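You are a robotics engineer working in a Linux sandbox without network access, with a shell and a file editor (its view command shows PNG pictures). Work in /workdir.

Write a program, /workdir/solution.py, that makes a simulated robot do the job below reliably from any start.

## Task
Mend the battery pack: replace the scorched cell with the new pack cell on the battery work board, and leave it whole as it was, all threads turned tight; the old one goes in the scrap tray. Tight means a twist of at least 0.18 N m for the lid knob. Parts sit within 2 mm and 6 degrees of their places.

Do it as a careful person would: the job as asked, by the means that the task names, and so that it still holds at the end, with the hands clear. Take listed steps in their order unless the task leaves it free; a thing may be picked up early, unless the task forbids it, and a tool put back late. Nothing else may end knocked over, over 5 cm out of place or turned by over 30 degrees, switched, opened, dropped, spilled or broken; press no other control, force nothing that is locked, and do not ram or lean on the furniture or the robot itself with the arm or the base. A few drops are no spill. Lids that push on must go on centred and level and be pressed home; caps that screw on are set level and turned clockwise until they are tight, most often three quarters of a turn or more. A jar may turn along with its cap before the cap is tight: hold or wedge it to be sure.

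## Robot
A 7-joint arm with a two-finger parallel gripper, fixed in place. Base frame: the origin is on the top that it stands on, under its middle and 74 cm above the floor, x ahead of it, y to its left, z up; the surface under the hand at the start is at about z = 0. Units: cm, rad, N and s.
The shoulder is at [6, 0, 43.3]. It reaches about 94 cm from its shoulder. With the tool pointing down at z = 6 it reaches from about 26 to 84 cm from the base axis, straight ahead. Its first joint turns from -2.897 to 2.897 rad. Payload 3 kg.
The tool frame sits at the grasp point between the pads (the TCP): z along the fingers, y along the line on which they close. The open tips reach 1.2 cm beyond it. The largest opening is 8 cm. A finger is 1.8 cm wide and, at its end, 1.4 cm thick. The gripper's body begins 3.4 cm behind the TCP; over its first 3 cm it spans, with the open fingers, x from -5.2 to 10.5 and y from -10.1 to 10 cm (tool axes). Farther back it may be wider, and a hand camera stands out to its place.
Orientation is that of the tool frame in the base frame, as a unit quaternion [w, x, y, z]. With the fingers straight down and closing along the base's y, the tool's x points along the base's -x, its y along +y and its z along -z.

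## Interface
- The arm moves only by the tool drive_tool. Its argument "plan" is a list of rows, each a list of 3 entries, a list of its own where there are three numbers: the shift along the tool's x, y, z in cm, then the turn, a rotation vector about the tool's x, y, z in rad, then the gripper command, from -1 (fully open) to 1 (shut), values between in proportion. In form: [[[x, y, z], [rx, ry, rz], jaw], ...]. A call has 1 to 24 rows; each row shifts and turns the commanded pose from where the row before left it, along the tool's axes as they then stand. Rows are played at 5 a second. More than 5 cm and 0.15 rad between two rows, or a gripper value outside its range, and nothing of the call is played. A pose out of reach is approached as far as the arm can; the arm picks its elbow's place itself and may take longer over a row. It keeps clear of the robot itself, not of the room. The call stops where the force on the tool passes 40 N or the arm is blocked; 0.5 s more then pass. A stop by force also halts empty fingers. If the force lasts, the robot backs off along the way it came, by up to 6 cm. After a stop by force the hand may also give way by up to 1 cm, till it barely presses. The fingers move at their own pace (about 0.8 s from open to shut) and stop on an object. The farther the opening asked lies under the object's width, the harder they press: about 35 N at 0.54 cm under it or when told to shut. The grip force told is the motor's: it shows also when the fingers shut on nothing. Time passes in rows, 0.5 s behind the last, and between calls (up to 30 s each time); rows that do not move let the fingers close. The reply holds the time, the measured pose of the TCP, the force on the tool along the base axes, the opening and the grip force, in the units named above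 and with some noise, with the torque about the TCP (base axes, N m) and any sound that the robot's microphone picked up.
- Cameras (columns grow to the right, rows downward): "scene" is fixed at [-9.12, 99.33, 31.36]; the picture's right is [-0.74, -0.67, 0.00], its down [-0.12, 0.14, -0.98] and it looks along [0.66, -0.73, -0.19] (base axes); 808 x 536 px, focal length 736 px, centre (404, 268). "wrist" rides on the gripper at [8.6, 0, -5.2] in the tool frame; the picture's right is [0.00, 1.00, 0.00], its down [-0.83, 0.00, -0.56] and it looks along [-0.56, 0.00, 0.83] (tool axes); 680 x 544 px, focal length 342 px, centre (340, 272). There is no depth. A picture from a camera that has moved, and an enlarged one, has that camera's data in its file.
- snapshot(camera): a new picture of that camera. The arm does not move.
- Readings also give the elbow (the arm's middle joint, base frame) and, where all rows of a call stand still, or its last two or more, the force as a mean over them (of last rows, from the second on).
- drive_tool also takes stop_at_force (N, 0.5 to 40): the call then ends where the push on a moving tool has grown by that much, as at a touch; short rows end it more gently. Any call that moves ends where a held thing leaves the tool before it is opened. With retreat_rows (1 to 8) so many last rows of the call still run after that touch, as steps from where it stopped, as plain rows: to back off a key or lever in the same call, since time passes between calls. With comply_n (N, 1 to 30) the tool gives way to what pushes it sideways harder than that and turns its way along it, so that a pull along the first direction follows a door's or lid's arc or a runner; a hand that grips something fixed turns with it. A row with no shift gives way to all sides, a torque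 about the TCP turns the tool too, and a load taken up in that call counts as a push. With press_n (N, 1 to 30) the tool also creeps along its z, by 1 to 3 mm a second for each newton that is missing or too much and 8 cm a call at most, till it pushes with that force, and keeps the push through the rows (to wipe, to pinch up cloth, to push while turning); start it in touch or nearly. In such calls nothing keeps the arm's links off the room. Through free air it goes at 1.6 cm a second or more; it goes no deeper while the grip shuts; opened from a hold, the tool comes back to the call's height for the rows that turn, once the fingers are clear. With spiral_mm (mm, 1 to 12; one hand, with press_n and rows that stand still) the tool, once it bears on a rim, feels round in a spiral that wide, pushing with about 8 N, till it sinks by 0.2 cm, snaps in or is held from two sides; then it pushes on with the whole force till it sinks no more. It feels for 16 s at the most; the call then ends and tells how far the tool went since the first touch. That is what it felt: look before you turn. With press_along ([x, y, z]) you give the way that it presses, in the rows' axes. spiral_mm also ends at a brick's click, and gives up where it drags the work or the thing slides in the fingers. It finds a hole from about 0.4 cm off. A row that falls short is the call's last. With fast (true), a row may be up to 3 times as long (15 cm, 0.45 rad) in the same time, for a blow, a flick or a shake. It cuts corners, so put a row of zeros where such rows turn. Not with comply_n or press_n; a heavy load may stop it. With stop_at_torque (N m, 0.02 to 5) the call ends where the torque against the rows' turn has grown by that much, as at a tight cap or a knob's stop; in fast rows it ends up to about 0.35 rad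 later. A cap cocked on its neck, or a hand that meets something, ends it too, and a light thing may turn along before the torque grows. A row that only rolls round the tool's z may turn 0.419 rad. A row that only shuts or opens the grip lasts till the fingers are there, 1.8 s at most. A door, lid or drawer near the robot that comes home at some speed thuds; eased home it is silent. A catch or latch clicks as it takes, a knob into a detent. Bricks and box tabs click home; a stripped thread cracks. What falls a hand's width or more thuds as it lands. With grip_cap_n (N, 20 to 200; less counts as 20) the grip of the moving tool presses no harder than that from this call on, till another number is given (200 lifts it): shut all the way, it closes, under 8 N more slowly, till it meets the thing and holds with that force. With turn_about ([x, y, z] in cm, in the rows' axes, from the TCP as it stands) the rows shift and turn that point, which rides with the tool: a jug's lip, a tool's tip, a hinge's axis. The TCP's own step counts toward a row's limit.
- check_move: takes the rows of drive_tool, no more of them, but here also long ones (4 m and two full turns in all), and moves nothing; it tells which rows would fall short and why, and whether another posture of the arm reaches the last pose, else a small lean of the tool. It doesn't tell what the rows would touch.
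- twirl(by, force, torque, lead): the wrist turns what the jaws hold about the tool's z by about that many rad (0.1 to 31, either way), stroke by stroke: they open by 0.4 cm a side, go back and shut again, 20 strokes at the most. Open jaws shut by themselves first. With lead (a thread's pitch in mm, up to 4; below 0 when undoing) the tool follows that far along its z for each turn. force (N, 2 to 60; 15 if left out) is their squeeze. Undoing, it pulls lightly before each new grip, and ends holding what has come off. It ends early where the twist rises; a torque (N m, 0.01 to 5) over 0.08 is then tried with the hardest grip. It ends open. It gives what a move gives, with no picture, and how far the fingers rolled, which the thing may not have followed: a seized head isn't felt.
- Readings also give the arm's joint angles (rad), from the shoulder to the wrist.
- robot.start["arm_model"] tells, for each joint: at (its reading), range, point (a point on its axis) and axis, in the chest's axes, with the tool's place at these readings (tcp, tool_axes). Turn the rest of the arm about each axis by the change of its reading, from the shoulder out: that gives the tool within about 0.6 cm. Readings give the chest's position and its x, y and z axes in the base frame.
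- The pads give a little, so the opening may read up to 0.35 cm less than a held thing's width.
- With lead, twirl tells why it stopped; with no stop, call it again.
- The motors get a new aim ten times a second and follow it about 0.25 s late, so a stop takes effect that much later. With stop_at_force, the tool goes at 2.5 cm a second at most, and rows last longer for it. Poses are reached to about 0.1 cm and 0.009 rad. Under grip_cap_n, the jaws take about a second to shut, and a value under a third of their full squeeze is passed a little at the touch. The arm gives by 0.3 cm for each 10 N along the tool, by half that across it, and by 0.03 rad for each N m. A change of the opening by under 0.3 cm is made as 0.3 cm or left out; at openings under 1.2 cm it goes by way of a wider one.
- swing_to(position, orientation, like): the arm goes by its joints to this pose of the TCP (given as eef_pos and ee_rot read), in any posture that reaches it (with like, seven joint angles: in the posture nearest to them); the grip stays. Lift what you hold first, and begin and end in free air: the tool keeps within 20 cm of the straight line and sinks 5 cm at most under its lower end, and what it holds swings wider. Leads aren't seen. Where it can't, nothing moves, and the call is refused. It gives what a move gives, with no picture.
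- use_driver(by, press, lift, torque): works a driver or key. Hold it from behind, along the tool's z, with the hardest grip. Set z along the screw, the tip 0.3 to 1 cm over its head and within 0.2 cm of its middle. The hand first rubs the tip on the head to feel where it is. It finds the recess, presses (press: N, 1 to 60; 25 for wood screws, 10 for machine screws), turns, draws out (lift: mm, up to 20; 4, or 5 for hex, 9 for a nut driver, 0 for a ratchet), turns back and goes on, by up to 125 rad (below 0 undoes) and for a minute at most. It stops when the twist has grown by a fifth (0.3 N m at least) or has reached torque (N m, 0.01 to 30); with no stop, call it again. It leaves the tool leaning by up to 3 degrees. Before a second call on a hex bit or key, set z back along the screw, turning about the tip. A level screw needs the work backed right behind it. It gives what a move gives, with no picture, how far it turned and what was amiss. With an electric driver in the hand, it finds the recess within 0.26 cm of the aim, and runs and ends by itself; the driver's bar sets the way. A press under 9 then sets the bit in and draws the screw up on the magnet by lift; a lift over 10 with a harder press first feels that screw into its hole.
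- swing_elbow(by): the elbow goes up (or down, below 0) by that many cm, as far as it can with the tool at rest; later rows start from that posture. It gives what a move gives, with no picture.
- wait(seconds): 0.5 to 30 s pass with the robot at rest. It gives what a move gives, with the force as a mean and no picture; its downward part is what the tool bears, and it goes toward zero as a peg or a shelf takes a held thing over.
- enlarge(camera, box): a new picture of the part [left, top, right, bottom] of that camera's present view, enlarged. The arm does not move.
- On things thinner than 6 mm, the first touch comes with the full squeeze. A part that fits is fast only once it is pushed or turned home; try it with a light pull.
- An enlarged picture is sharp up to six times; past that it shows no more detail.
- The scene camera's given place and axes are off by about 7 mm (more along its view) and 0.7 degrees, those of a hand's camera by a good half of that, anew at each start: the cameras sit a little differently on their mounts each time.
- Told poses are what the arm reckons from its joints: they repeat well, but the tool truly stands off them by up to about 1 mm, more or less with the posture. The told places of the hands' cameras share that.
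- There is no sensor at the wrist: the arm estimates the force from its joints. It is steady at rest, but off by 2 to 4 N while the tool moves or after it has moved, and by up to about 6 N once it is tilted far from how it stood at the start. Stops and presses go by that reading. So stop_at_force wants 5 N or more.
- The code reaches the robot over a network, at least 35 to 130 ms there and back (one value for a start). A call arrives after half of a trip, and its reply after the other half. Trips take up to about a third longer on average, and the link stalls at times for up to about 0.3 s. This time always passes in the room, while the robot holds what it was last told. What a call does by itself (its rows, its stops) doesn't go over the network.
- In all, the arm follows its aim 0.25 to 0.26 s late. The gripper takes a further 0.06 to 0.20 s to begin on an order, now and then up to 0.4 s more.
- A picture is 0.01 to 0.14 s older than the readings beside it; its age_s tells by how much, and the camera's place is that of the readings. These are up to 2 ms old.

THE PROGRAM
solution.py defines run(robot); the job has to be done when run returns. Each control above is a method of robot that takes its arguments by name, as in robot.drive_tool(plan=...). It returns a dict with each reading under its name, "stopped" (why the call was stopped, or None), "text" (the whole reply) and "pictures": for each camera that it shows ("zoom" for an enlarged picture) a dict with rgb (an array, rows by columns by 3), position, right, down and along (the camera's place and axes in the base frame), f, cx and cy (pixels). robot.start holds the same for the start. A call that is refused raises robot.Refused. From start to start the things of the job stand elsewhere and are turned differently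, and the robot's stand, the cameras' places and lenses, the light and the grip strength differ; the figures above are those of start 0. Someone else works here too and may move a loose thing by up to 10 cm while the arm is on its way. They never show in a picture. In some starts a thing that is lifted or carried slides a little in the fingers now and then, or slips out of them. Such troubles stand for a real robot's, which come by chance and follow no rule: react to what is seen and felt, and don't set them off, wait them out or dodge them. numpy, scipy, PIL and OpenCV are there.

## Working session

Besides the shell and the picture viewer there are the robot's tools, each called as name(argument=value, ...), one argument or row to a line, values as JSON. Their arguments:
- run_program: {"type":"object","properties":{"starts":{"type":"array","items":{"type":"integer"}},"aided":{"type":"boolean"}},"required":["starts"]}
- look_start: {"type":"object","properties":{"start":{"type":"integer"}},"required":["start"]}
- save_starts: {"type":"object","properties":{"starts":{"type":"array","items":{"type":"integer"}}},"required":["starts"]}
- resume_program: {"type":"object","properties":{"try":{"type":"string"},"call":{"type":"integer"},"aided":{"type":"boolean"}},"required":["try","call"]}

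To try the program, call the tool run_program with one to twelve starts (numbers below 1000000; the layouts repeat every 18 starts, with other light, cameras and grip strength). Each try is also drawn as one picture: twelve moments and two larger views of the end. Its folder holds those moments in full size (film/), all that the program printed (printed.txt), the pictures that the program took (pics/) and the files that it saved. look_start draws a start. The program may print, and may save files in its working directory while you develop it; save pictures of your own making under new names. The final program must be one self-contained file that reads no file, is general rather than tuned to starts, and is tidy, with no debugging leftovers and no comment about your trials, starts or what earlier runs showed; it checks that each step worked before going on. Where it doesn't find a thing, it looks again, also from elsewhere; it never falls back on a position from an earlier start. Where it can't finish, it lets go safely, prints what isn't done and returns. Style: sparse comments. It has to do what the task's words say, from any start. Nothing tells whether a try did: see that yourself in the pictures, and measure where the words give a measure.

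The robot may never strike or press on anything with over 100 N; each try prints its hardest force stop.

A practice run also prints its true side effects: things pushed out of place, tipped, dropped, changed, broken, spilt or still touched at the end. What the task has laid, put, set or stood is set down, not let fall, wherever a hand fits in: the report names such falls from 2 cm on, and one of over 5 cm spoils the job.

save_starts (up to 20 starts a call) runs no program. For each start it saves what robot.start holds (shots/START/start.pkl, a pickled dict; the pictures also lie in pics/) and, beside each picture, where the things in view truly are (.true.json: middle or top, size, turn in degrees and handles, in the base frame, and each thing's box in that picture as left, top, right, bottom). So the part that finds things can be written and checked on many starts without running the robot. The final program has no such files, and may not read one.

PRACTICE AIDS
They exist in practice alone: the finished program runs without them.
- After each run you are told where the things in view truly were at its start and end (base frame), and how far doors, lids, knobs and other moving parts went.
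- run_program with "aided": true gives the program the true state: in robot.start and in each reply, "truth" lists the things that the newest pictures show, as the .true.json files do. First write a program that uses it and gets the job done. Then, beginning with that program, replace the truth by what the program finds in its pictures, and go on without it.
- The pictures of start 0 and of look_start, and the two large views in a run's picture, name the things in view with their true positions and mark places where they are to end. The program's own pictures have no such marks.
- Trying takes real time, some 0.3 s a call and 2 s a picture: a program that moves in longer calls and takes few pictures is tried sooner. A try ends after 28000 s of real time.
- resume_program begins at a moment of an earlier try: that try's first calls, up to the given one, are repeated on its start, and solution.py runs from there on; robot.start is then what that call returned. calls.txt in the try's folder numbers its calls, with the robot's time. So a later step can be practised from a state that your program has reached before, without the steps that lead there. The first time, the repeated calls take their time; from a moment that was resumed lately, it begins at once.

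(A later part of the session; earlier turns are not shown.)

```bash
cd /workdir; ls; ls runs | tail -20; wc -l src/*.py
```

```text
__pycache__
build.sh
cams.pkl
dv.py
mont.py
pics
pr.py
runs
shots
solution.py
src
start0
t1.py
t2.py
t3.py
t4.py
t5.py
t6.py
v
x1.py
xlib.py
003_start1
004_start1
005_start1
006_start3
006_start6
007_start22
007_start24
007_start25
007_start4
007_start6
007_start7
008_start1
008_start3
008_start6
009_start0
009_start15
009_start16
009_start3
009_start7
009_start8
  222 src/a_geom.py
  228 src/b_see.py
  200 src/c_arm.py
  741 src/d_job.py
   66 src/z_dev.py
 1457 total
```

```bash
cd /workdir; cat src/a_geom.py src/b_see.py
```

```text
"""Mends the battery pack: opens it, swaps the scorched cell for the new one and closes it tight."""
import cv2
import numpy as np
from scipy import ndimage
from scipy.spatial import cKDTree
from scipy.spatial.transform import Rotation

TURN = 2 * np.pi
inv = np.linalg.inv
norm = np.linalg.norm


# Geometry: poses are 4 x 4 matrices, lengths are in cm.

def frame(p=(0, 0, 0), R=np.eye(3)):
    T = np.eye(4)
    T[:3, :3], T[:3, 3] = R, p
    return T


def twist(v):
    return frame(v[:3], cv2.Rodrigues(np.array(v[3:], float))[0])


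def untwist(T):
    return np.r_[T[:3, 3], Rotation.from_matrix(T[:3, :3]).as_rotvec()]


def flat(x=0., y=0., z=0., yaw=0.):
    return twist([x, y, z, 0, 0, yaw])


def pitch(angle):
    return twist([0, 0, 0, 0, angle, 0])


def apply(T, P):
    return np.asarray(P, float) @ T[:3, :3].T + T[:3, 3]


def wrap(angle, period=TURN):
    return (angle + period / 2) % period - period / 2


def heading(T):
    return np.arctan2(-T[0, 1], T[1, 1])


def tilt(T):
    return np.arccos(np.clip(T[2, 2], -1, 1))


def unit(v):
    return v / np.maximum(norm(v, axis=-1, keepdims=True), 1e-9)


def ramp(x, low, high):
    return np.clip((x - low) / (high - low), 0, 1)


def lift(xy, z):
    return np.c_[xy, np.broadcast_to(z, len(xy))]


def circle(radius, count=24, centre=(0, 0)):
    a = np.arange(count) * TURN / count
    return np.c_[radius * np.cos(a), radius * np.sin(a)] + centre


def rectangle(length, width, centre=(0, 0)):
    return np.array([[-1, -1], [1, -1], [1, 1], [-1, 1]]) * [length / 2, width / 2] + centre


# Colours, with the white balance set so that the lid is neutral.

def chroma(rgb):
    log = np.log(np.maximum(rgb, 0) + 6)
    return log[..., 0] - log[..., 1], log[..., 2] - log[..., 1]


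def near(u, v, centre, radius):
    return ramp(np.hypot(u - centre[0], v - centre[1]), 1.25 * radius, .75 * radius)


BOARD_RGB = np.array([117., 131., 120.])
COLOURS = {
    'red': lambda u, v: ramp(u, .42, .7) * ramp(v, -.5, -.3) * ramp(v, .45, .3),
    'orange': lambda u, v: ramp(u, .5, .65) * ramp(v, -.5, -.75),
    'yellow': lambda u, v: ramp(u, .6, .5) * ramp(u, -.2, 0) * ramp(v, -.7, -1.),
    'purple': lambda u, v: ramp(u, .1, .3) * ramp(v, .25, .5),
    'green': lambda u, v: ramp(u, -.3, -.6) * ramp(v, .1, -.1),
    'brown': lambda u, v: ramp(u, .28, .4) * ramp(u, .85, .7) * ramp(v, -.05, -.15) * ramp(v, -.75, -.6),
    'grey': lambda u, v: near(u, v, (.02, 0), .085),
    'board': lambda u, v: near(u, v, (-.11, -.085), .075),
    'wood': lambda u, v: near(u, v, (.21, -.33), .16),
    'cool': lambda u, v: ramp(u - v, .33, .2) * near(u, v, (-.1, -.1), .3),
}


def share(rgb, colour):
    return COLOURS[colour](*chroma(rgb))


# Shapes

class Prism:
    """A counter-clockwise outline drawn out from z0 to z1."""

    def __init__(self, outline, z0, z1, colour=None, step=.3):
        self.outline, self.z0, self.z1, self.colour = outline, z0, z1, colour
        self.low, self.high = np.r_[outline.min(0), z0], np.r_[outline.max(0), z1]
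        run = np.roll(outline, -1, 0) - outline
        self.along = unit(run)
        self.out = self.along[:, ::-1] * [1, -1]
        counts = np.ceil(norm(run, axis=1) / step).astype(int)
        self.side = np.repeat(np.arange(len(run)), counts)
        part = np.concatenate([(np.arange(n) + .5) / n for n in counts])
        self.rim = outline[self.side] + part[:, None] * run[self.side]
        count = int(np.ceil((z1 - z0) / step))
        self.levels = z0 + (np.arange(count) + .5) / count * (z1 - z0)

    def contour(self, eye):
        """Rows of point, tangent and outward direction along the silhouette."""
        facing = ((eye[:2] - self.outline) * self.out).sum(1) > 0
        rows = []
        for z, up in ((self.z1, 1), (self.z0, -1)):
            on = facing[self.side] != (up * (eye[2] - z) > 0)
            side = self.side[on]
            rows.append(np.c_[lift(self.rim[on], z), lift(self.along[side], 0), lift(self.out[side], up)])
        for i in np.flatnonzero(facing != np.roll(facing, 1)):
            out = self.out[i] + self.out[i - 1]
            rows.append([[*self.outline[i], z, 0, 0, 1, *out, 0] for z in self.levels])
        return np.vstack(rows)

    def skin(self):
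        step = .4 if max(self.high - self.low) < 20 else 1.
        x, y = np.meshgrid(*(np.arange(a + step / 2, b, step) for a, b in zip(self.low[:2], self.high[:2])))
        face = np.c_[x.ravel(), y.ravel()]
        face = face[(((face[:, None] - self.outline) * self.out).sum(2) < 0).all(1)]
        rim = self.rim[::1 + len(self.outline) // 16]
        return np.vstack([lift(np.vstack([face, rim]), z) for z in (self.z0, self.z1)]
                         + [lift(rim[::2], z) for z in self.levels[1::2]])

    def hides(self, eye, P, margin=.12):
        ray = P - eye
        ray = ray - .3 * unit(ray) + 1e-9
        grow = np.array([margin, margin, 0])
        a, b = (self.low - grow - eye) / ray, (self.high + grow - eye) / ray
        enter, leave = np.minimum(a, b).max(1), np.maximum(a, b).min(1)
        return (enter < leave) & (enter < 1) & (leave > 0)


class Ring:
    """The edge of a round patch or hole in a top face, darker or lighter than what is round it."""

    def __init__(self, x, z, radius, colour):
        out = circle(1.)
        self.z, self.colour = z, colour
        self.rows = np.c_[lift(radius * out + [x, 0], z), lift(out[:, ::-1] * [-1, 1], 0), lift(out, 0)]

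    def contour(self, eye):
        return self.rows if eye[2] > self.z + .2 * norm(eye - self.rows[0, :3]) else self.rows[:0]


class Shape:
    """Prisms with their markings. A turn about z by 1 / order of the circle leaves the thing as it was."""

    def __init__(self, prisms, rings=(), screws=(), order=1, width=0., holds=(), rests=()):
        self.prisms, self.rings, self.screws = prisms, rings, np.reshape(screws, (-1, 3))
        self.order, self.width, self.holds, self.rests = order, width, holds, (np.eye(4), *rests)
        self.colours = {p.colour for p in prisms} - {None}
        self.corners = np.vstack([lift(p.outline, z) for p in prisms for z in (p.z0, p.z1)])
        self.middle = (self.corners.min(0) + self.corners.max(0)) / 2
        self.boxes = np.array([[p.low, p.high] for p in prisms])
        self.skin = np.vstack([p.skin() for p in prisms])

    def variants(self, T):
        return [T @ flat(yaw=TURN * i / self.order) for i in range(self.order)]


def star(tip, valley, lobes=8, count=32):
    a = np.arange(count) * TURN / count
    return circle(1., count) * (tip - (tip - valley) * np.abs(np.sin(a * lobes / 2)))[:, None]


# Each shape has its origin under its middle. The case's is on the table, with x towards the tray's end.
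BOARD_TOP, STUD_X, STUD_TOP, SLOT_RIM, THREAD = 1.4, 6.8, 11.3, 6.1, .1
SLOTS = 2.15 * np.arange(-2, 3)
CELL_SEAT, CONTACT_SEAT, LID_SEAT, KNOB_SEAT = 2.2, 8.7, 8.5, 10.7
CELL_LENGTH, CELL_RADIUS, KNOB_HEIGHT, LID_HEIGHT = 6.5, .9, 1.5, 2.2

ON_SIDE, ON_END, INVERTED = twist([0, 0, 0, np.pi / 2, 0, 0]), pitch(np.pi / 2), pitch(np.pi)

KNOB = Shape([Prism(star(1.39, 1.19), .565, 1.47, 'red'), Prism(circle(.7, 16), 0, .565)],
             [Ring(0, KNOB_HEIGHT, .31, 'dark')], order=8, width=2.65, holds=[1.6], rests=[ON_END, INVERTED])
LID = Shape([Prism(rectangle(16.16, 3.59), 0, 2.17, 'grey')],
            [Ring(x, LID_HEIGHT, .355, 'any') for x in (-STUD_X, STUD_X)], width=3.6, holds=[1.6],
            rests=[ON_SIDE, INVERTED])
CONTACT = Shape([Prism(rectangle(15.14, 2.57), .2, .41, 'green'), Prism(rectangle(3.42, 1.56), .45, 1.44, 'yellow')],
                [Ring(x, .41, .37, 'any') for x in (-STUD_X, STUD_X)], width=1.52, holds=[1.7], rests=[INVERTED])
CELL = Shape([Prism(circle(.91, 32), .1, 6.38, 'purple')], [Ring(0, 6.45, .68, 'light')],
             order=24, width=1.76, holds=[6., 6.7], rests=[ON_END])
OLD_CELL = Shape([Prism(circle(.91, 32), .1, 6.38, 'brown')], [Ring(0, CELL_LENGTH, .36, 'light')],
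                 order=24, width=1.76, holds=[6.1, 6.7], rests=[ON_END])
CASE = Shape([Prism(rectangle(17.92, 6.3), 1.73, 1.88, 'grey'), Prism(rectangle(11.54, 2.98), 1.93, 6.02, 'dark'),
              *(Prism(circle(.3, 8, (x, 0)), 1.9, STUD_TOP) for x in (-STUD_X, STUD_X))],
             screws=[[x, y, 2.01] for x in (-8.2, 8.2) for y in (-2.4, 2.4)])
TRAY = Shape([Prism(rectangle(12, 9), 0, 2.2, 'red')])
BENCH = Shape([Prism(rectangle(58, 20, (0, 5)), 0, BOARD_TOP), Prism(circle(1.7, 12, (-17, 0)), BOARD_TOP, 3.2),
               *(Prism(rectangle(10, .6, (0, y)), BOARD_TOP, 2.2) for y in (-3.7, 3.7)),
               *(Prism(rectangle(.6, 5, (x, 0)), BOARD_TOP, 2.2) for x in (-9.5, 9.5))])
LEAFLET = np.array([[x, min(15.3 + .3 * rise, 24) + 2 * max(rise - 28, 0), min(rise, 28)]
                    for x in np.arange(-32, 32.1, 2) for rise in np.arange(0, 38, 1.5)])


class Body:
    def __init__(self, shape, T=None, name=''):
        self.shape, self.T, self.name = shape, T, name

    @property
    def middle(self):
        return apply(self.T, self.shape.middle)


# Seeing

MOUNT = frame([8.64, 0, -5.14], Rotation.from_rotvec([0, -.5972, 0]).as_matrix() @ [[0, -1, 0], [1, 0, 0], [0, 0, 1]])


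def finger_boxes(opening):
    """Corners of the pads and shanks in the tool frame."""
    boxes = []
    for side in (-1, 1):
        for rings in (((1.25, -.05, 1.5, .95), (-1., -.05, 1.6, .95)), ((-.8, .3, 1.7, 1.), (-3.6, 1.2, 2.9, 1.15)),
                      ((-3.2, .6, 2.9, 1.2), (-4.5, 0, 2.9, 1.2))):
            boxes.append(np.array([[x, side * (opening / 2 + y), z]
                                   for z, inner, outer, half in rings for y in (inner, outer) for x in (-half, half)]))
    return boxes


class Camera:
    def __init__(self):
        self.fix, self.gain = np.eye(4), np.ones(3, np.float32)


class View:
    def __init__(self, picture, camera, opening=None):
        axes = np.c_[picture['right'], picture['down'], picture['along']]
        self.told = frame(picture['position'], Rotation.from_matrix(axes).as_matrix())
        self.tool = self.told @ inv(MOUNT)
        self.raw, self.camera, self.opening = np.asarray(picture['rgb']), camera, opening
        self.f, self.centre = picture['f'], np.array([picture['cx'], picture['cy']]) - .5

    @property
    def T(self):
        return self.told @ self.camera.fix

    @property
    def rgb(self):
        return self.raw * self.camera.gain

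    def pixels(self, P):
        depth = np.maximum(P[..., 2:], 1e-3)
        return np.clip(self.f * P[..., :2] / depth + self.centre, -2e4, 2e4)

    def project(self, P):
        return self.pixels(apply(inv(self.T), P))

    def on_level(self, uv, z):
        T = self.T
        ray = lift((np.reshape(uv, (-1, 2)) - self.centre) / self.f, 1) @ T[:3, :3].T
        return T[:3, 3] + ray * (z - T[2, 3]) / np.minimum(ray[:, 2:], -1e-6)

    def clear(self):
        """1 where no finger is in the way."""
        mask = np.ones(self.raw.shape[:2], np.uint8)
        if self.opening is not None:
            for box in finger_boxes(self.opening):
                cv2.fillConvexPoly(mask, cv2.convexHull(self.project(apply(self.tool, box)).astype(np.int32)), 0)
        return cv2.erode(mask, np.ones((5, 5)), borderValue=0).astype(np.float32)

    def plan(self, image, T, xs, ys):
        """The image as it lies in the xy plane of T, with rows along ys."""
        x, y = np.meshgrid(xs, ys)
        return sample(image, self.project(apply(T, np.stack([x, y, 0 * x], -1))))

    def silhouette(self, body):
        mask = np.zeros(self.raw.shape[:2], np.uint8)
        for prism in body.shape.prisms:
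            top, foot = (self.project(apply(body.T, lift(prism.outline, z))) for z in (prism.z1, prism.z0))
            sides = np.stack([top, foot, np.roll(foot, 1, 0), np.roll(top, 1, 0)], 1)
            for face in (top, foot, *sides):
                cv2.fillPoly(mask, [np.round(16 * face).astype(np.int32)], 1, shift=4)
        return mask


def sample(image, uv):
    uv = np.asarray(uv, np.float32)
    grid = uv.reshape(len(uv), -1, 2)
    return cv2.remap(image, grid, None, cv2.INTER_LINEAR).reshape(uv.shape[:-1] + image.shape[2:])


def in_sight(view, clear, P, bodies, own=None):
    seen = sample(clear, view.project(P)) > .99
    for body in bodies:
        back = inv(body.T)
        eye, local = apply(back, view.T[:3, 3]), apply(back, P)
        for prism in body.shape.prisms:
            if prism is not own:
                seen &= ~prism.hides(eye, local)
    return seen


def trace(rgb, uv, normal, colour, reach):
    """Looks along each normal for the edge of that colour; gives its offset and how clear it is."""
    steps = np.arange(-np.ceil(reach) - 4.5, np.ceil(reach) + 3.1, .5)
    line = uv[:, None] + steps[:, None] * normal[:, None]
    profile = sum(sample(rgb, line + k * normal[:, None, ::-1] * [-1, 1]) for k in (-1, 0, 1)) / 3
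    deep, profile, steps = profile[:, :-11], profile[:, 3:], steps[3:]
    inside, outside = (profile[:, :-8] + profile[:, 1:-7]) / 2, (profile[:, 8:] + profile[:, 7:-1]) / 2
    slope = norm(profile[:, 5:-3] - profile[:, 3:-5], axis=2)
    steps = steps[4:-4]
    ratio = np.log((inside.sum(2) + 20) / (outside.sum(2) + 20))
    if colour in COLOURS:
        contrast = .5 * ramp(np.abs(ratio), .15, .4) * (colour == 'grey')
        gate = np.maximum(share(inside, colour), .7 * share(deep, colour))
        gate *= np.maximum(1 - share(outside, colour), contrast)
    else:
        gate = ramp({'dark': -ratio, 'light': ratio, 'any': np.abs(ratio)}[colour], .04, .2)
    score = np.sqrt(slope) * gate * np.exp(-.5 * (steps / (.7 * reach + .5)) ** 2)
    best = score.argmax(1)
    rows = np.arange(len(uv))
    peak = np.maximum(slope - .4 * slope[rows, best, None], 0) * (np.abs(steps - steps[best, None]) <= 1.5) + 1e-9
    return (peak * steps).sum(1) / peak.sum(1), gate[rows, best] * ramp(slope[rows, best], 3, 12)


def find_screw(view, grey, T, point, reach):
    steps = np.arange(-1.2, 1.21, .03)
    patch = np.log(view.plan(grey, T @ flat(*point), steps, steps) + 10)
    blob = cv2.GaussianBlur(patch, (0, 0), 7) - cv2.GaussianBlur(patch, (0, 0), 3.5)
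    x, y = np.meshgrid(steps, steps)
    i, j = np.unravel_index(np.argmax(blob * (np.hypot(x, y) < reach)), blob.shape)
    peak = np.maximum(blob - .6 * blob[i, j], 0) * (np.hypot(x - x[i, j], y - y[i, j]) < .2) + 1e-12
    spot = point + [(peak * x).sum() / peak.sum(), (peak * y).sum() / peak.sum(), 0]
    return view.project(apply(T, spot)), ramp(blob[i, j], .03, .08)


def observe(view, body, others, reach):
    """Rows of model point, pixel found, normal and weight, and the number of points in sight."""
    rgb, clear, T = view.rgb, view.clear(), body.T
    eye = apply(inv(T), view.T[:3, 3])
    rows, expected = [np.zeros((0, 8))], 0
    for part in (*body.shape.prisms, *body.shape.rings):
        edge = part.contour(eye) if part.colour else ()
        if len(edge):
            edge = edge[in_sight(view, clear, apply(T, edge[:, :3]), others, part)
                        & in_sight(view, clear, apply(T, edge[:, :3]), [body] * isinstance(part, Prism), part)]
        if not len(edge):
            continue
        uv, ahead, out = (view.project(apply(T, edge[:, :3] + d)) for d in (0, .02 * edge[:, 3:6], .02 * edge[:, 6:]))
        normal = unit(ahead - uv)[:, ::-1] * [-1, 1]
        normal *= np.sign(((out - uv) * normal).sum(1))[:, None]
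        scale = view.f / np.median(norm(edge[:, :3] - eye, axis=1))
        span = min(reach, .2) if isinstance(part, Ring) else reach
        offset, weight = trace(rgb, uv, normal, part.colour, max(1.5, span * scale))
        rows.append(np.c_[edge[:, :3], uv + offset[:, None] * normal, normal, weight])
        expected += len(edge)
    for point in body.shape.screws:
        if in_sight(view, clear, apply(T, point + lift(circle(.5, 6), .05)), [body, *others]).all():
            uv, weight = find_screw(view, rgb.mean(2), T, point, min(reach + .1, .45))
            rows.append(np.array([[*point, *uv, *normal, weight] for normal in np.eye(2)] * 12))
            expected += 24
    return np.vstack(rows), expected


def fit(views, loose, others=(), reaches=(.5, .25, .12, .06), camera_slack=None):
    """Shifts bodies till their edges match the views; gives the share of each one's edges that do.

    loose holds a body, how far each of its six coordinates may be off, and optionally the frame that these refer to.
    """
    bodies = [entry[0] for entry in loose]
    pivots = [entry[2] if len(entry) > 2 else entry[0].T for entry in loose]
    tails = [inv(pivot) @ body.T for pivot, body in zip(pivots, bodies)]
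    camera, first_fix = views[0].camera, views[0].camera.fix
    slack = np.array([entry[1] for entry in loose] + [camera_slack or [0] * 6], float)
    x = np.zeros(np.count_nonzero(slack))

    def place(x):
        v = slack.copy()
        v[slack > 0] *= x
        for body, pivot, tail, step in zip(bodies, pivots, tails, v):
            body.T = pivot @ twist(step) @ tail
        camera.fix = first_fix @ twist(v[-1])

    def misses(x):
        place(x)
        return np.concatenate([((view.project(apply(body.T, rows[:, :3])) - rows[:, 3:5]) * rows[:, 5:7]).sum(1)
                               for view, body, rows, _ in seen])

    for reach in reaches:
        seen = [(view, body, *observe(view, body, [b for b in (*bodies, *others) if b is not body], reach))
                for view in views for body in bodies]
        weight = np.concatenate([rows[:, 7] for _, _, rows, _ in seen])
        for spread in (max(1., 12 * reach), max(.7, 6 * reach), .7):
            miss = misses(x)
            J = np.stack([(misses(x + 1e-3 * step) - miss) / 1e-3 for step in np.eye(len(x))], 1)
            w = weight / (1 + (miss / spread) ** 2)
            x = x - np.linalg.solve(J.T @ (w[:, None] * J) + np.eye(len(x)), J.T @ (w * miss) + x)
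    good = (np.abs(misses(x)) < 1.2) * (weight > .3)
    owner = np.concatenate([np.full(len(rows), bodies.index(body)) for _, body, rows, _ in seen])
    return [good[owner == i].sum() / max(20, sum(n for _, b, _, n in seen if b is body)) for i, body in enumerate(bodies)]


def match_bench(view, around=None, step=.5):
    """The likeliest pose of the work board in one view, and its score."""
    rgb, clear = view.rgb, view.clear()
    reach = 130 if around is None else 40
    origin = np.zeros(2) if around is None else around[:2, 3]
    grid = np.arange(-reach, reach + .01, step)
    layers = {}
    for colour, z, bias in (('cool', BOARD_TOP, .5), ('orange', 2.4, 0), ('red', KNOB_SEAT + 1.1, 0)):
        image = cv2.GaussianBlur((share(rgb, colour) - bias) * clear, (0, 0), 1)
        layers[colour] = cv2.GaussianBlur(view.plan(image, flat(*origin, z), grid, grid), (0, 0), .4 / step)
    x, y = np.meshgrid(*[np.arange(-36, 36.01, step)] * 2)
    best = (-np.inf, None)
    yaws = np.arange(0, TURN, .05) if around is None else heading(around) + np.arange(-.1, .11, .01)
    for yaw in yaws:
        a, b = x * np.cos(yaw) + y * np.sin(yaw), y * np.cos(yaw) - x * np.sin(yaw)
        board = (np.abs(a) < 29) & (np.abs(b - 5) < 10)
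        border = (np.abs(a) < 33) & (b > -9) & (b < 14) & ~board
        knobs = np.hypot(np.abs(a) - STUD_X, b)
        masks = {'cool': [(board, 1.5), (border, -1.5)],
                 'orange': [(np.hypot(a + 17, b) < 1.6, .7), ((np.abs(a) < 5) & (np.abs(np.abs(b) - 3.7) < .5), .7)],
                 'red': [(knobs < 1.2, 1.), ((np.abs(a) < 4) & (np.abs(b) < 1.2), -1.)]}
        score = sum(cv2.filter2D(layers[colour], -1, sum(w * m / m.sum() for m, w in parts).astype(np.float32),
                                 borderType=cv2.BORDER_CONSTANT) for colour, parts in masks.items())
        i, j = np.unravel_index(score.argmax(), score.shape)
        if score[i, j] > best[0]:
            best = (score[i, j], flat(origin[0] + grid[j], origin[1] + grid[i], 0, yaw))
    return best


def balance(view, bench):
    """Sets the camera's gains by the work board's colour."""
    xs, ys = np.arange(-27, 27.1), np.arange(5, 14.1)
    T = bench @ flat(z=BOARD_TOP)
    patch = view.plan(view.raw.astype(np.float32), T, xs, ys)
    patch = patch[(view.plan(view.clear(), T, xs, ys) > .99) & (share(patch, 'cool') > .3)]
    if len(patch) > 30:
        view.camera.gain = (BOARD_RGB / np.median(patch, 0)).astype(np.float32)
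```

```bash
cd /workdir; cat src/c_arm.py src/z_dev.py; cat build.sh
```

```text
# Moving

DOWN = pitch(np.pi)
SHOULDER = np.array([6, 0, 43.3])


class Trouble(Exception):
    """The job cannot go on."""


class Lost(Exception):
    """The held part has left the fingers."""


def upright(p, yaw):
    return flat(*p, yaw) @ DOWN


def mid_heading(p):
    """The tool's heading at p with the last joint in the middle of its range."""
    return np.arctan2(p[1], p[0] - SHOULDER[0]) + .785


def wrist_turn(tool):
    return wrap(heading(tool) - mid_heading(apply(tool, [0, 0, -21])))


def stretch(tool):
    """How far the arm has to reach from its shoulder to its wrist."""
    to_wrist = apply(tool, [0, 0, -21]) - SHOULDER
    along = to_wrist @ tool[:3, 2]
    return np.hypot(along, np.sqrt(max(to_wrist @ to_wrist - along ** 2, 0)) - 8.8)


def reachable(tool):
    return 24 < stretch(tool) < 70 and abs(wrist_turn(tool)) < 2.72


def glide(start, goal, step):
    """Poses from start to goal, eased at both ends, the way round that the wrist can turn."""
    yaws = heading(start), heading(goal)
    turn = wrap(yaws[1] - yaws[0])
    turn += TURN * np.round((wrist_turn(goal) - wrist_turn(start) - turn) / TURN)
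    lean = flat(yaw=-yaws[0]) @ frame(R=start[:3, :3])
    bend = untwist(flat(yaw=-yaws[1]) @ frame(R=goal[:3, :3]) @ inv(lean))
    shift = goal[:3, 3] - start[:3, 3]
    rows = max(norm(shift) / step, (abs(turn) + norm(bend)) / .14)
    count = int(np.ceil(rows)) + (2 if rows > 1.5 else 0)
    pace = np.ones(max(count, 1))
    if count > 3:
        pace[[1, -2]], pace[[0, -1]] = .7, .3
    return [flat(*start[:3, 3] + s * shift, yaws[0] + s * turn) @ twist(s * bend) @ lean
            for s in np.cumsum(pace) / pace.sum()]


class Arm:
    def __init__(self, robot):
        self.robot, self.camera, self.holding = robot, Camera(), None
        self.offset, self.jaw, self.reply = np.zeros(6), -1., robot.start
        self.aim = self.reading

    @property
    def reading(self):
        w, x, y, z = self.reply['ee_rot']
        return frame(self.reply['eef_pos'], Rotation.from_quat([x, y, z, w]).as_matrix())

    @property
    def pose(self):
        """The tool's pose, made to agree with the told poses of its camera."""
        T = self.reading
        return frame(T[:3, 3] + self.offset[:3], (twist(self.offset) @ T)[:3, :3])

    @property
    def opening(self):
        return self.reply['grip_width']

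    def look(self):
        view = View(self.robot.snapshot(camera='wrist')['pictures']['wrist'], self.camera, self.opening)
        offset = untwist(view.tool @ inv(self.reading))
        offset[:3] = view.tool[:3, 3] - self.reading[:3, 3]
        self.offset += (offset - self.offset) * (.4 if self.offset.any() else 1)
        return view

    def play(self, rows, **options):
        """Plays rows of shift and turn; False where the arm stopped short."""
        for first in range(0, len(rows), 24):
            start, plan = self.aim, []
            for row in rows[first:first + 24]:
                plan.append([list(map(float, row[:3])), list(map(float, row[3:])), self.jaw])
                self.aim = self.aim @ twist(row)
            self.reply = self.robot.drive_tool(plan=plan, **options)
            stopped, here = self.reply['stopped'], self.reading
            lag = untwist(inv(self.aim) @ here)
            astray = norm(lag[:3]) > 1.2 or norm(lag[3:]) > .1
            if stopped and 'on the row' in self.reply['text'] and 'stop_at_torque' not in options:
                way = unit(self.aim[:3, 3] - start[:3, 3])
                self.aim = frame(start[:3, 3] + way * (way @ (here - start)[:3, 3]), self.aim[:3, :3])
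            elif 'press_n' in options:
                self.aim = frame(here[:3, 3], self.aim[:3, :3])
            elif stopped or astray:
                self.aim = here
            if self.holding and (self.opening < self.holding - .5 or 'left the tool' in self.reply['text']):
                self.holding = None
                raise Lost
            if stopped or astray:
                return False
        return True

    def follow(self, poses, **options):
        rows, aim = [], self.aim
        for pose in poses:
            step = untwist(inv(aim) @ pose)
            rows.append(np.r_[step[:3].round(2), step[3:].round(3)])
            aim = aim @ twist(rows[-1])
        return self.play(rows, **options)

    def resync(self):
        lag = untwist(inv(self.aim) @ self.reading)
        if norm(lag[:3]) > .3 or norm(lag[3:]) > .025:
            self.aim = self.reading

    def go(self, *goals, step=4., **options):
        poses = [self.aim]
        for goal in goals:
            poses += glide(poses[-1], goal, step)
        return self.follow(poses[1:], **options)

    def rise(self, height, step=1., **options):
        return self.go(flat(z=height) @ self.aim, step=step, **options)

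    def settle(self, goal, point=(0, 0, 0), turn=False):
        """Corrects the aim till a point of the tool, and if asked its heading, are where they are at goal."""
        for _ in range(7):
            here = apply(self.pose, point)
            miss, yaw = apply(goal, point) - here, turn * wrap(heading(goal) - heading(self.pose))
            if norm(miss[:2]) < .03 and abs(miss[2]) < .08 and abs(yaw) < .003:
                return
            miss = .75 * miss * min(1, .5 / norm(miss))
            self.follow([flat(*here + miss, .75 * yaw) @ flat(*-here) @ self.aim])

    def roll(self, angle, rise=0., rate=.41, **options):
        """Rolls the tool counter-clockwise as seen from above."""
        count = int(np.ceil(abs(angle) / rate))
        marks = np.linspace(0, 1, count + 1)[:, None] * [0, 0, -rise, 0, 0, -angle]
        return self.play(np.diff(np.c_[marks[:, :3].round(2), marks[:, 3:].round(3)], axis=0), **options)

    def stay(self, rows=1, **options):
        return self.play(np.zeros((rows, 6)), **options)

    def open(self, width):
        self.holding, jaw = None, float(np.clip(1 - width / 4, -1, 1))
        if jaw != self.jaw:
            self.jaw = jaw
            self.stay()

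    def close(self, **options):
        self.jaw = 1.
        self.stay(2, **options)
        return self.opening


def hand_boxes(opening):
    """The hand as boxes in the tool frame."""
    half = opening / 2
    boxes = [[[-2.5, -10.1, -5], [2.5, 10.1, -3.4]], [[-3.2, -10.4, -11], [3.2, 10.4, -5]],
             [[-5.2, -1.7, -11], [0, 1.7, -4.6]], [[7.4, -1.6, -9], [10.5, 1.6, -4.6]],
             [[0, -1.6, -11], [11.8, 1.6, -6.2]], [[-8, -8, -32], [8, 8, -11]]]
    for inner, outer, x, back, tip in ((0, 1.45, .92, -1, 1.2), (.3, 2.8, 1.1, -3.4, -1)):
        boxes += [[[-x, half + inner, back], [x, half + outer, tip]], [[-x, -half - outer, back], [x, -half - inner, tip]]]
    return np.array(boxes)


class Space:
    """The table and what stands on it."""

    def __init__(self, points):
        self.points = points.astype(np.float32)

    def gaps(self, T, boxes):
        """How far each box, given in the frame T, is from the nearest thing."""
        centres, halves = boxes.mean(1), (boxes[:, 1] - boxes[:, 0]) / 2
        world, extents = apply(T, centres), halves @ np.abs(T[:3, :3]).T
        gaps = world[:, 2] - extents[:, 2]
        around = ((self.points > (world - extents).min(0) - 3) & (self.points < (world + extents).max(0) + 3)).all(1)
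        if around.any():
            local = apply(inv(T), self.points[around])
            outside = np.maximum(np.abs(local - centres[:, None]) - halves[:, None], 0)
            gaps = np.minimum(gaps, np.sqrt((outside ** 2).sum(2).min(1)))
        return np.minimum(gaps, 3)

    def cost(self, tool, opening):
        """How cramped and awkward a pose of the hand is; infinite where it does not fit."""
        if not reachable(tool):
            return np.inf
        gaps = self.gaps(tool, hand_boxes(opening))
        if gaps.min() < .17:
            return np.inf
        return np.exp(-gaps / .6).sum() + .03 * wrist_turn(tool) ** 2 + .1 * max(stretch(tool) - 66, 0)


import time as _time, pickle as _pickle, traceback as _tb, builtins as _b
np.set_printoptions(suppress=True, precision=3, linewidth=200)
_f = open('log.txt', 'w')
def print(*a):
    _f.write(' '.join(str(x) for x in a) + '\n'); _f.flush()
class _Robot:
    def __init__(s, r):
        s.r, s.start, s.Refused, s.n, s.rec, s.t0, s.job, s.truth = r, r.start, r.Refused, 0, [], _time.time(), None, None
        s.rec.append(('start', {}, s.slim(r.start)))
    def slim(s, r):
        r = dict(r)
        if r.get('pictures'): r['pictures'] = {c: {k: v for k, v in p.items() if k != 'rgb'} for c, p in r['pictures'].items()}
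        return r
    def __getattr__(s, name):
        def call(**k):
            r = getattr(s.r, name)(**k); s.n += 1; s.rec.append((name, k, s.slim(r)))
            if r.get('truth'): s.truth = r['truth']
            if 'eef_pos' in r:
                extra = [l for l in r['text'].split('\n') if l and not l.startswith(('chest', 'elbow', 'truth', 'time', 'eef', 'ee_', 'force', 'mean', 'ft_', 'grip_', 'joint', 'stops so'))]
                a = s.job.arm; w, x, y, z = r['ee_rot']; T = frame(r['eef_pos'], Rotation.from_quat([x, y, z, w]).as_matrix())
                loc = s.job.local(T[:3, 3]) if s.job.bench.T is not None else T[:3, 3]
                print(f"#{s.n} {r['time']} {name[:5]} {len(k.get('plan', ()))}", {a: b for a, b in k.items() if a != 'plan'} or '', loc.round(2), 'w%.2f' % wrist_turn(T), 'e', (T - a.aim)[:3, 3].round(2), (untwist(T @ inv(a.aim))[3:] * 1e3).round(), 'F', r['force'], r['ft_torque'][2], 'g', r['grip_width'], r['grip_force'], 'q7', r['joint angles'][6], ' | '.join(extra)[:160])
            else: print(f'#{s.n} {name}', '' if name == 'snapshot' else r['text'][:300])
            return r
        return call
def _pose(job, T):
    if T is None or job.bench.T is None: return None
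    L = inv(job.bench.T) @ T
    return np.r_[L[:3, 3], np.degrees([heading(L), tilt(L)])].round(2)
def _wrap(name):
    fn = getattr(Job, name)
    def w(self, *a, **k):
        b = a[0] if a and isinstance(a[0], Body) else self.held
        nm = (b.name or 'case') if b else ''
        t = _time.process_time()
        if name not in _QUIET: print('>>', name, nm)
        r = fn(self, *a, **k)
        print('<<', name, nm, r if isinstance(r, (bool, int, float, np.bool_, np.floating)) else '', _pose(self, b.T) if b else '', 'cpu %.1f' % (_time.process_time() - t),
              *(('grip', (untwist(DOWN @ self.grip @ flat(yaw=-heading(DOWN @ self.grip))) * [1, 1, 1, 57.3, 57.3, 57.3])[:5].round(2), 'seen', (untwist(DOWN @ self.seen_grip @ flat(yaw=-heading(DOWN @ self.seen_grip))) * [1, 1, 1, 57.3, 57.3, 57.3])[:5].round(2), round(self.grip_quality, 2)) if name in ('seize', 'check_grip') and self.held else ()))
        if name == 'survey': print('CAM', untwist(self.arm.camera.fix), self.arm.camera.gain, self.bench.T[:3, 3], _pose(self, self.tray.T), _pose(self, self.new.T))
        if name == 'recover' or name == 'search': print('TRUTH', [(t['name'], self.local(t['centre']).round(1), t.get('tilt')) for t in self.robot.truth or () if 'centre' in t and t['name'][:4] != 'batt'])
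        return r
    setattr(Job, name, w)
_QUIET = ('measure', 'seize', 'check_grip', 'recognise', 'choose', 'comes_off', 'sits')
for _n in 'survey search recognise measure choose approach seize check_grip pick set_down park recover stand_up unscrew comes_off find_scorched scrap_old lower_on mount sits start_knob run_down tighten'.split():
    if hasattr(Job, _n): _wrap(_n)
_fit = fit
def fit(views, loose, *a, **k):
    q = _fit(views, loose, *a, **k)
    import sys
    who = sys._getframe(1).f_code.co_name
    if who not in ('align_lobes', '<genexpr>'): print('   fit', who, np.round(q, 2))
    return q
_init = Job.__init__
def _i(self, robot): robot.job = self; _init(self, robot)
Job.__init__ = _i
_run = run
def run(robot):
    r = _Robot(robot)
    try: _run(r)
    except Exception: print(_tb.format_exc()); _b.print('EXC', _tb.format_exc()[-300:])
    finally:
        print('END', r.n, 'calls', round(_time.time() - r.t0), 's real')
        _pickle.dump(r.rec, open('rec.pkl', 'wb'))
#!/bin/bash
cd /workdir; cat src/a_geom.py src/b_see.py src/c_arm.py src/d_job.py > solution.py
[ "$1" = final ] || cat src/z_dev.py >> solution.py
python3 -m pyflakes solution.py 2>/dev/null; python3 -m py_compile solution.py; wc -l solution.py
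```

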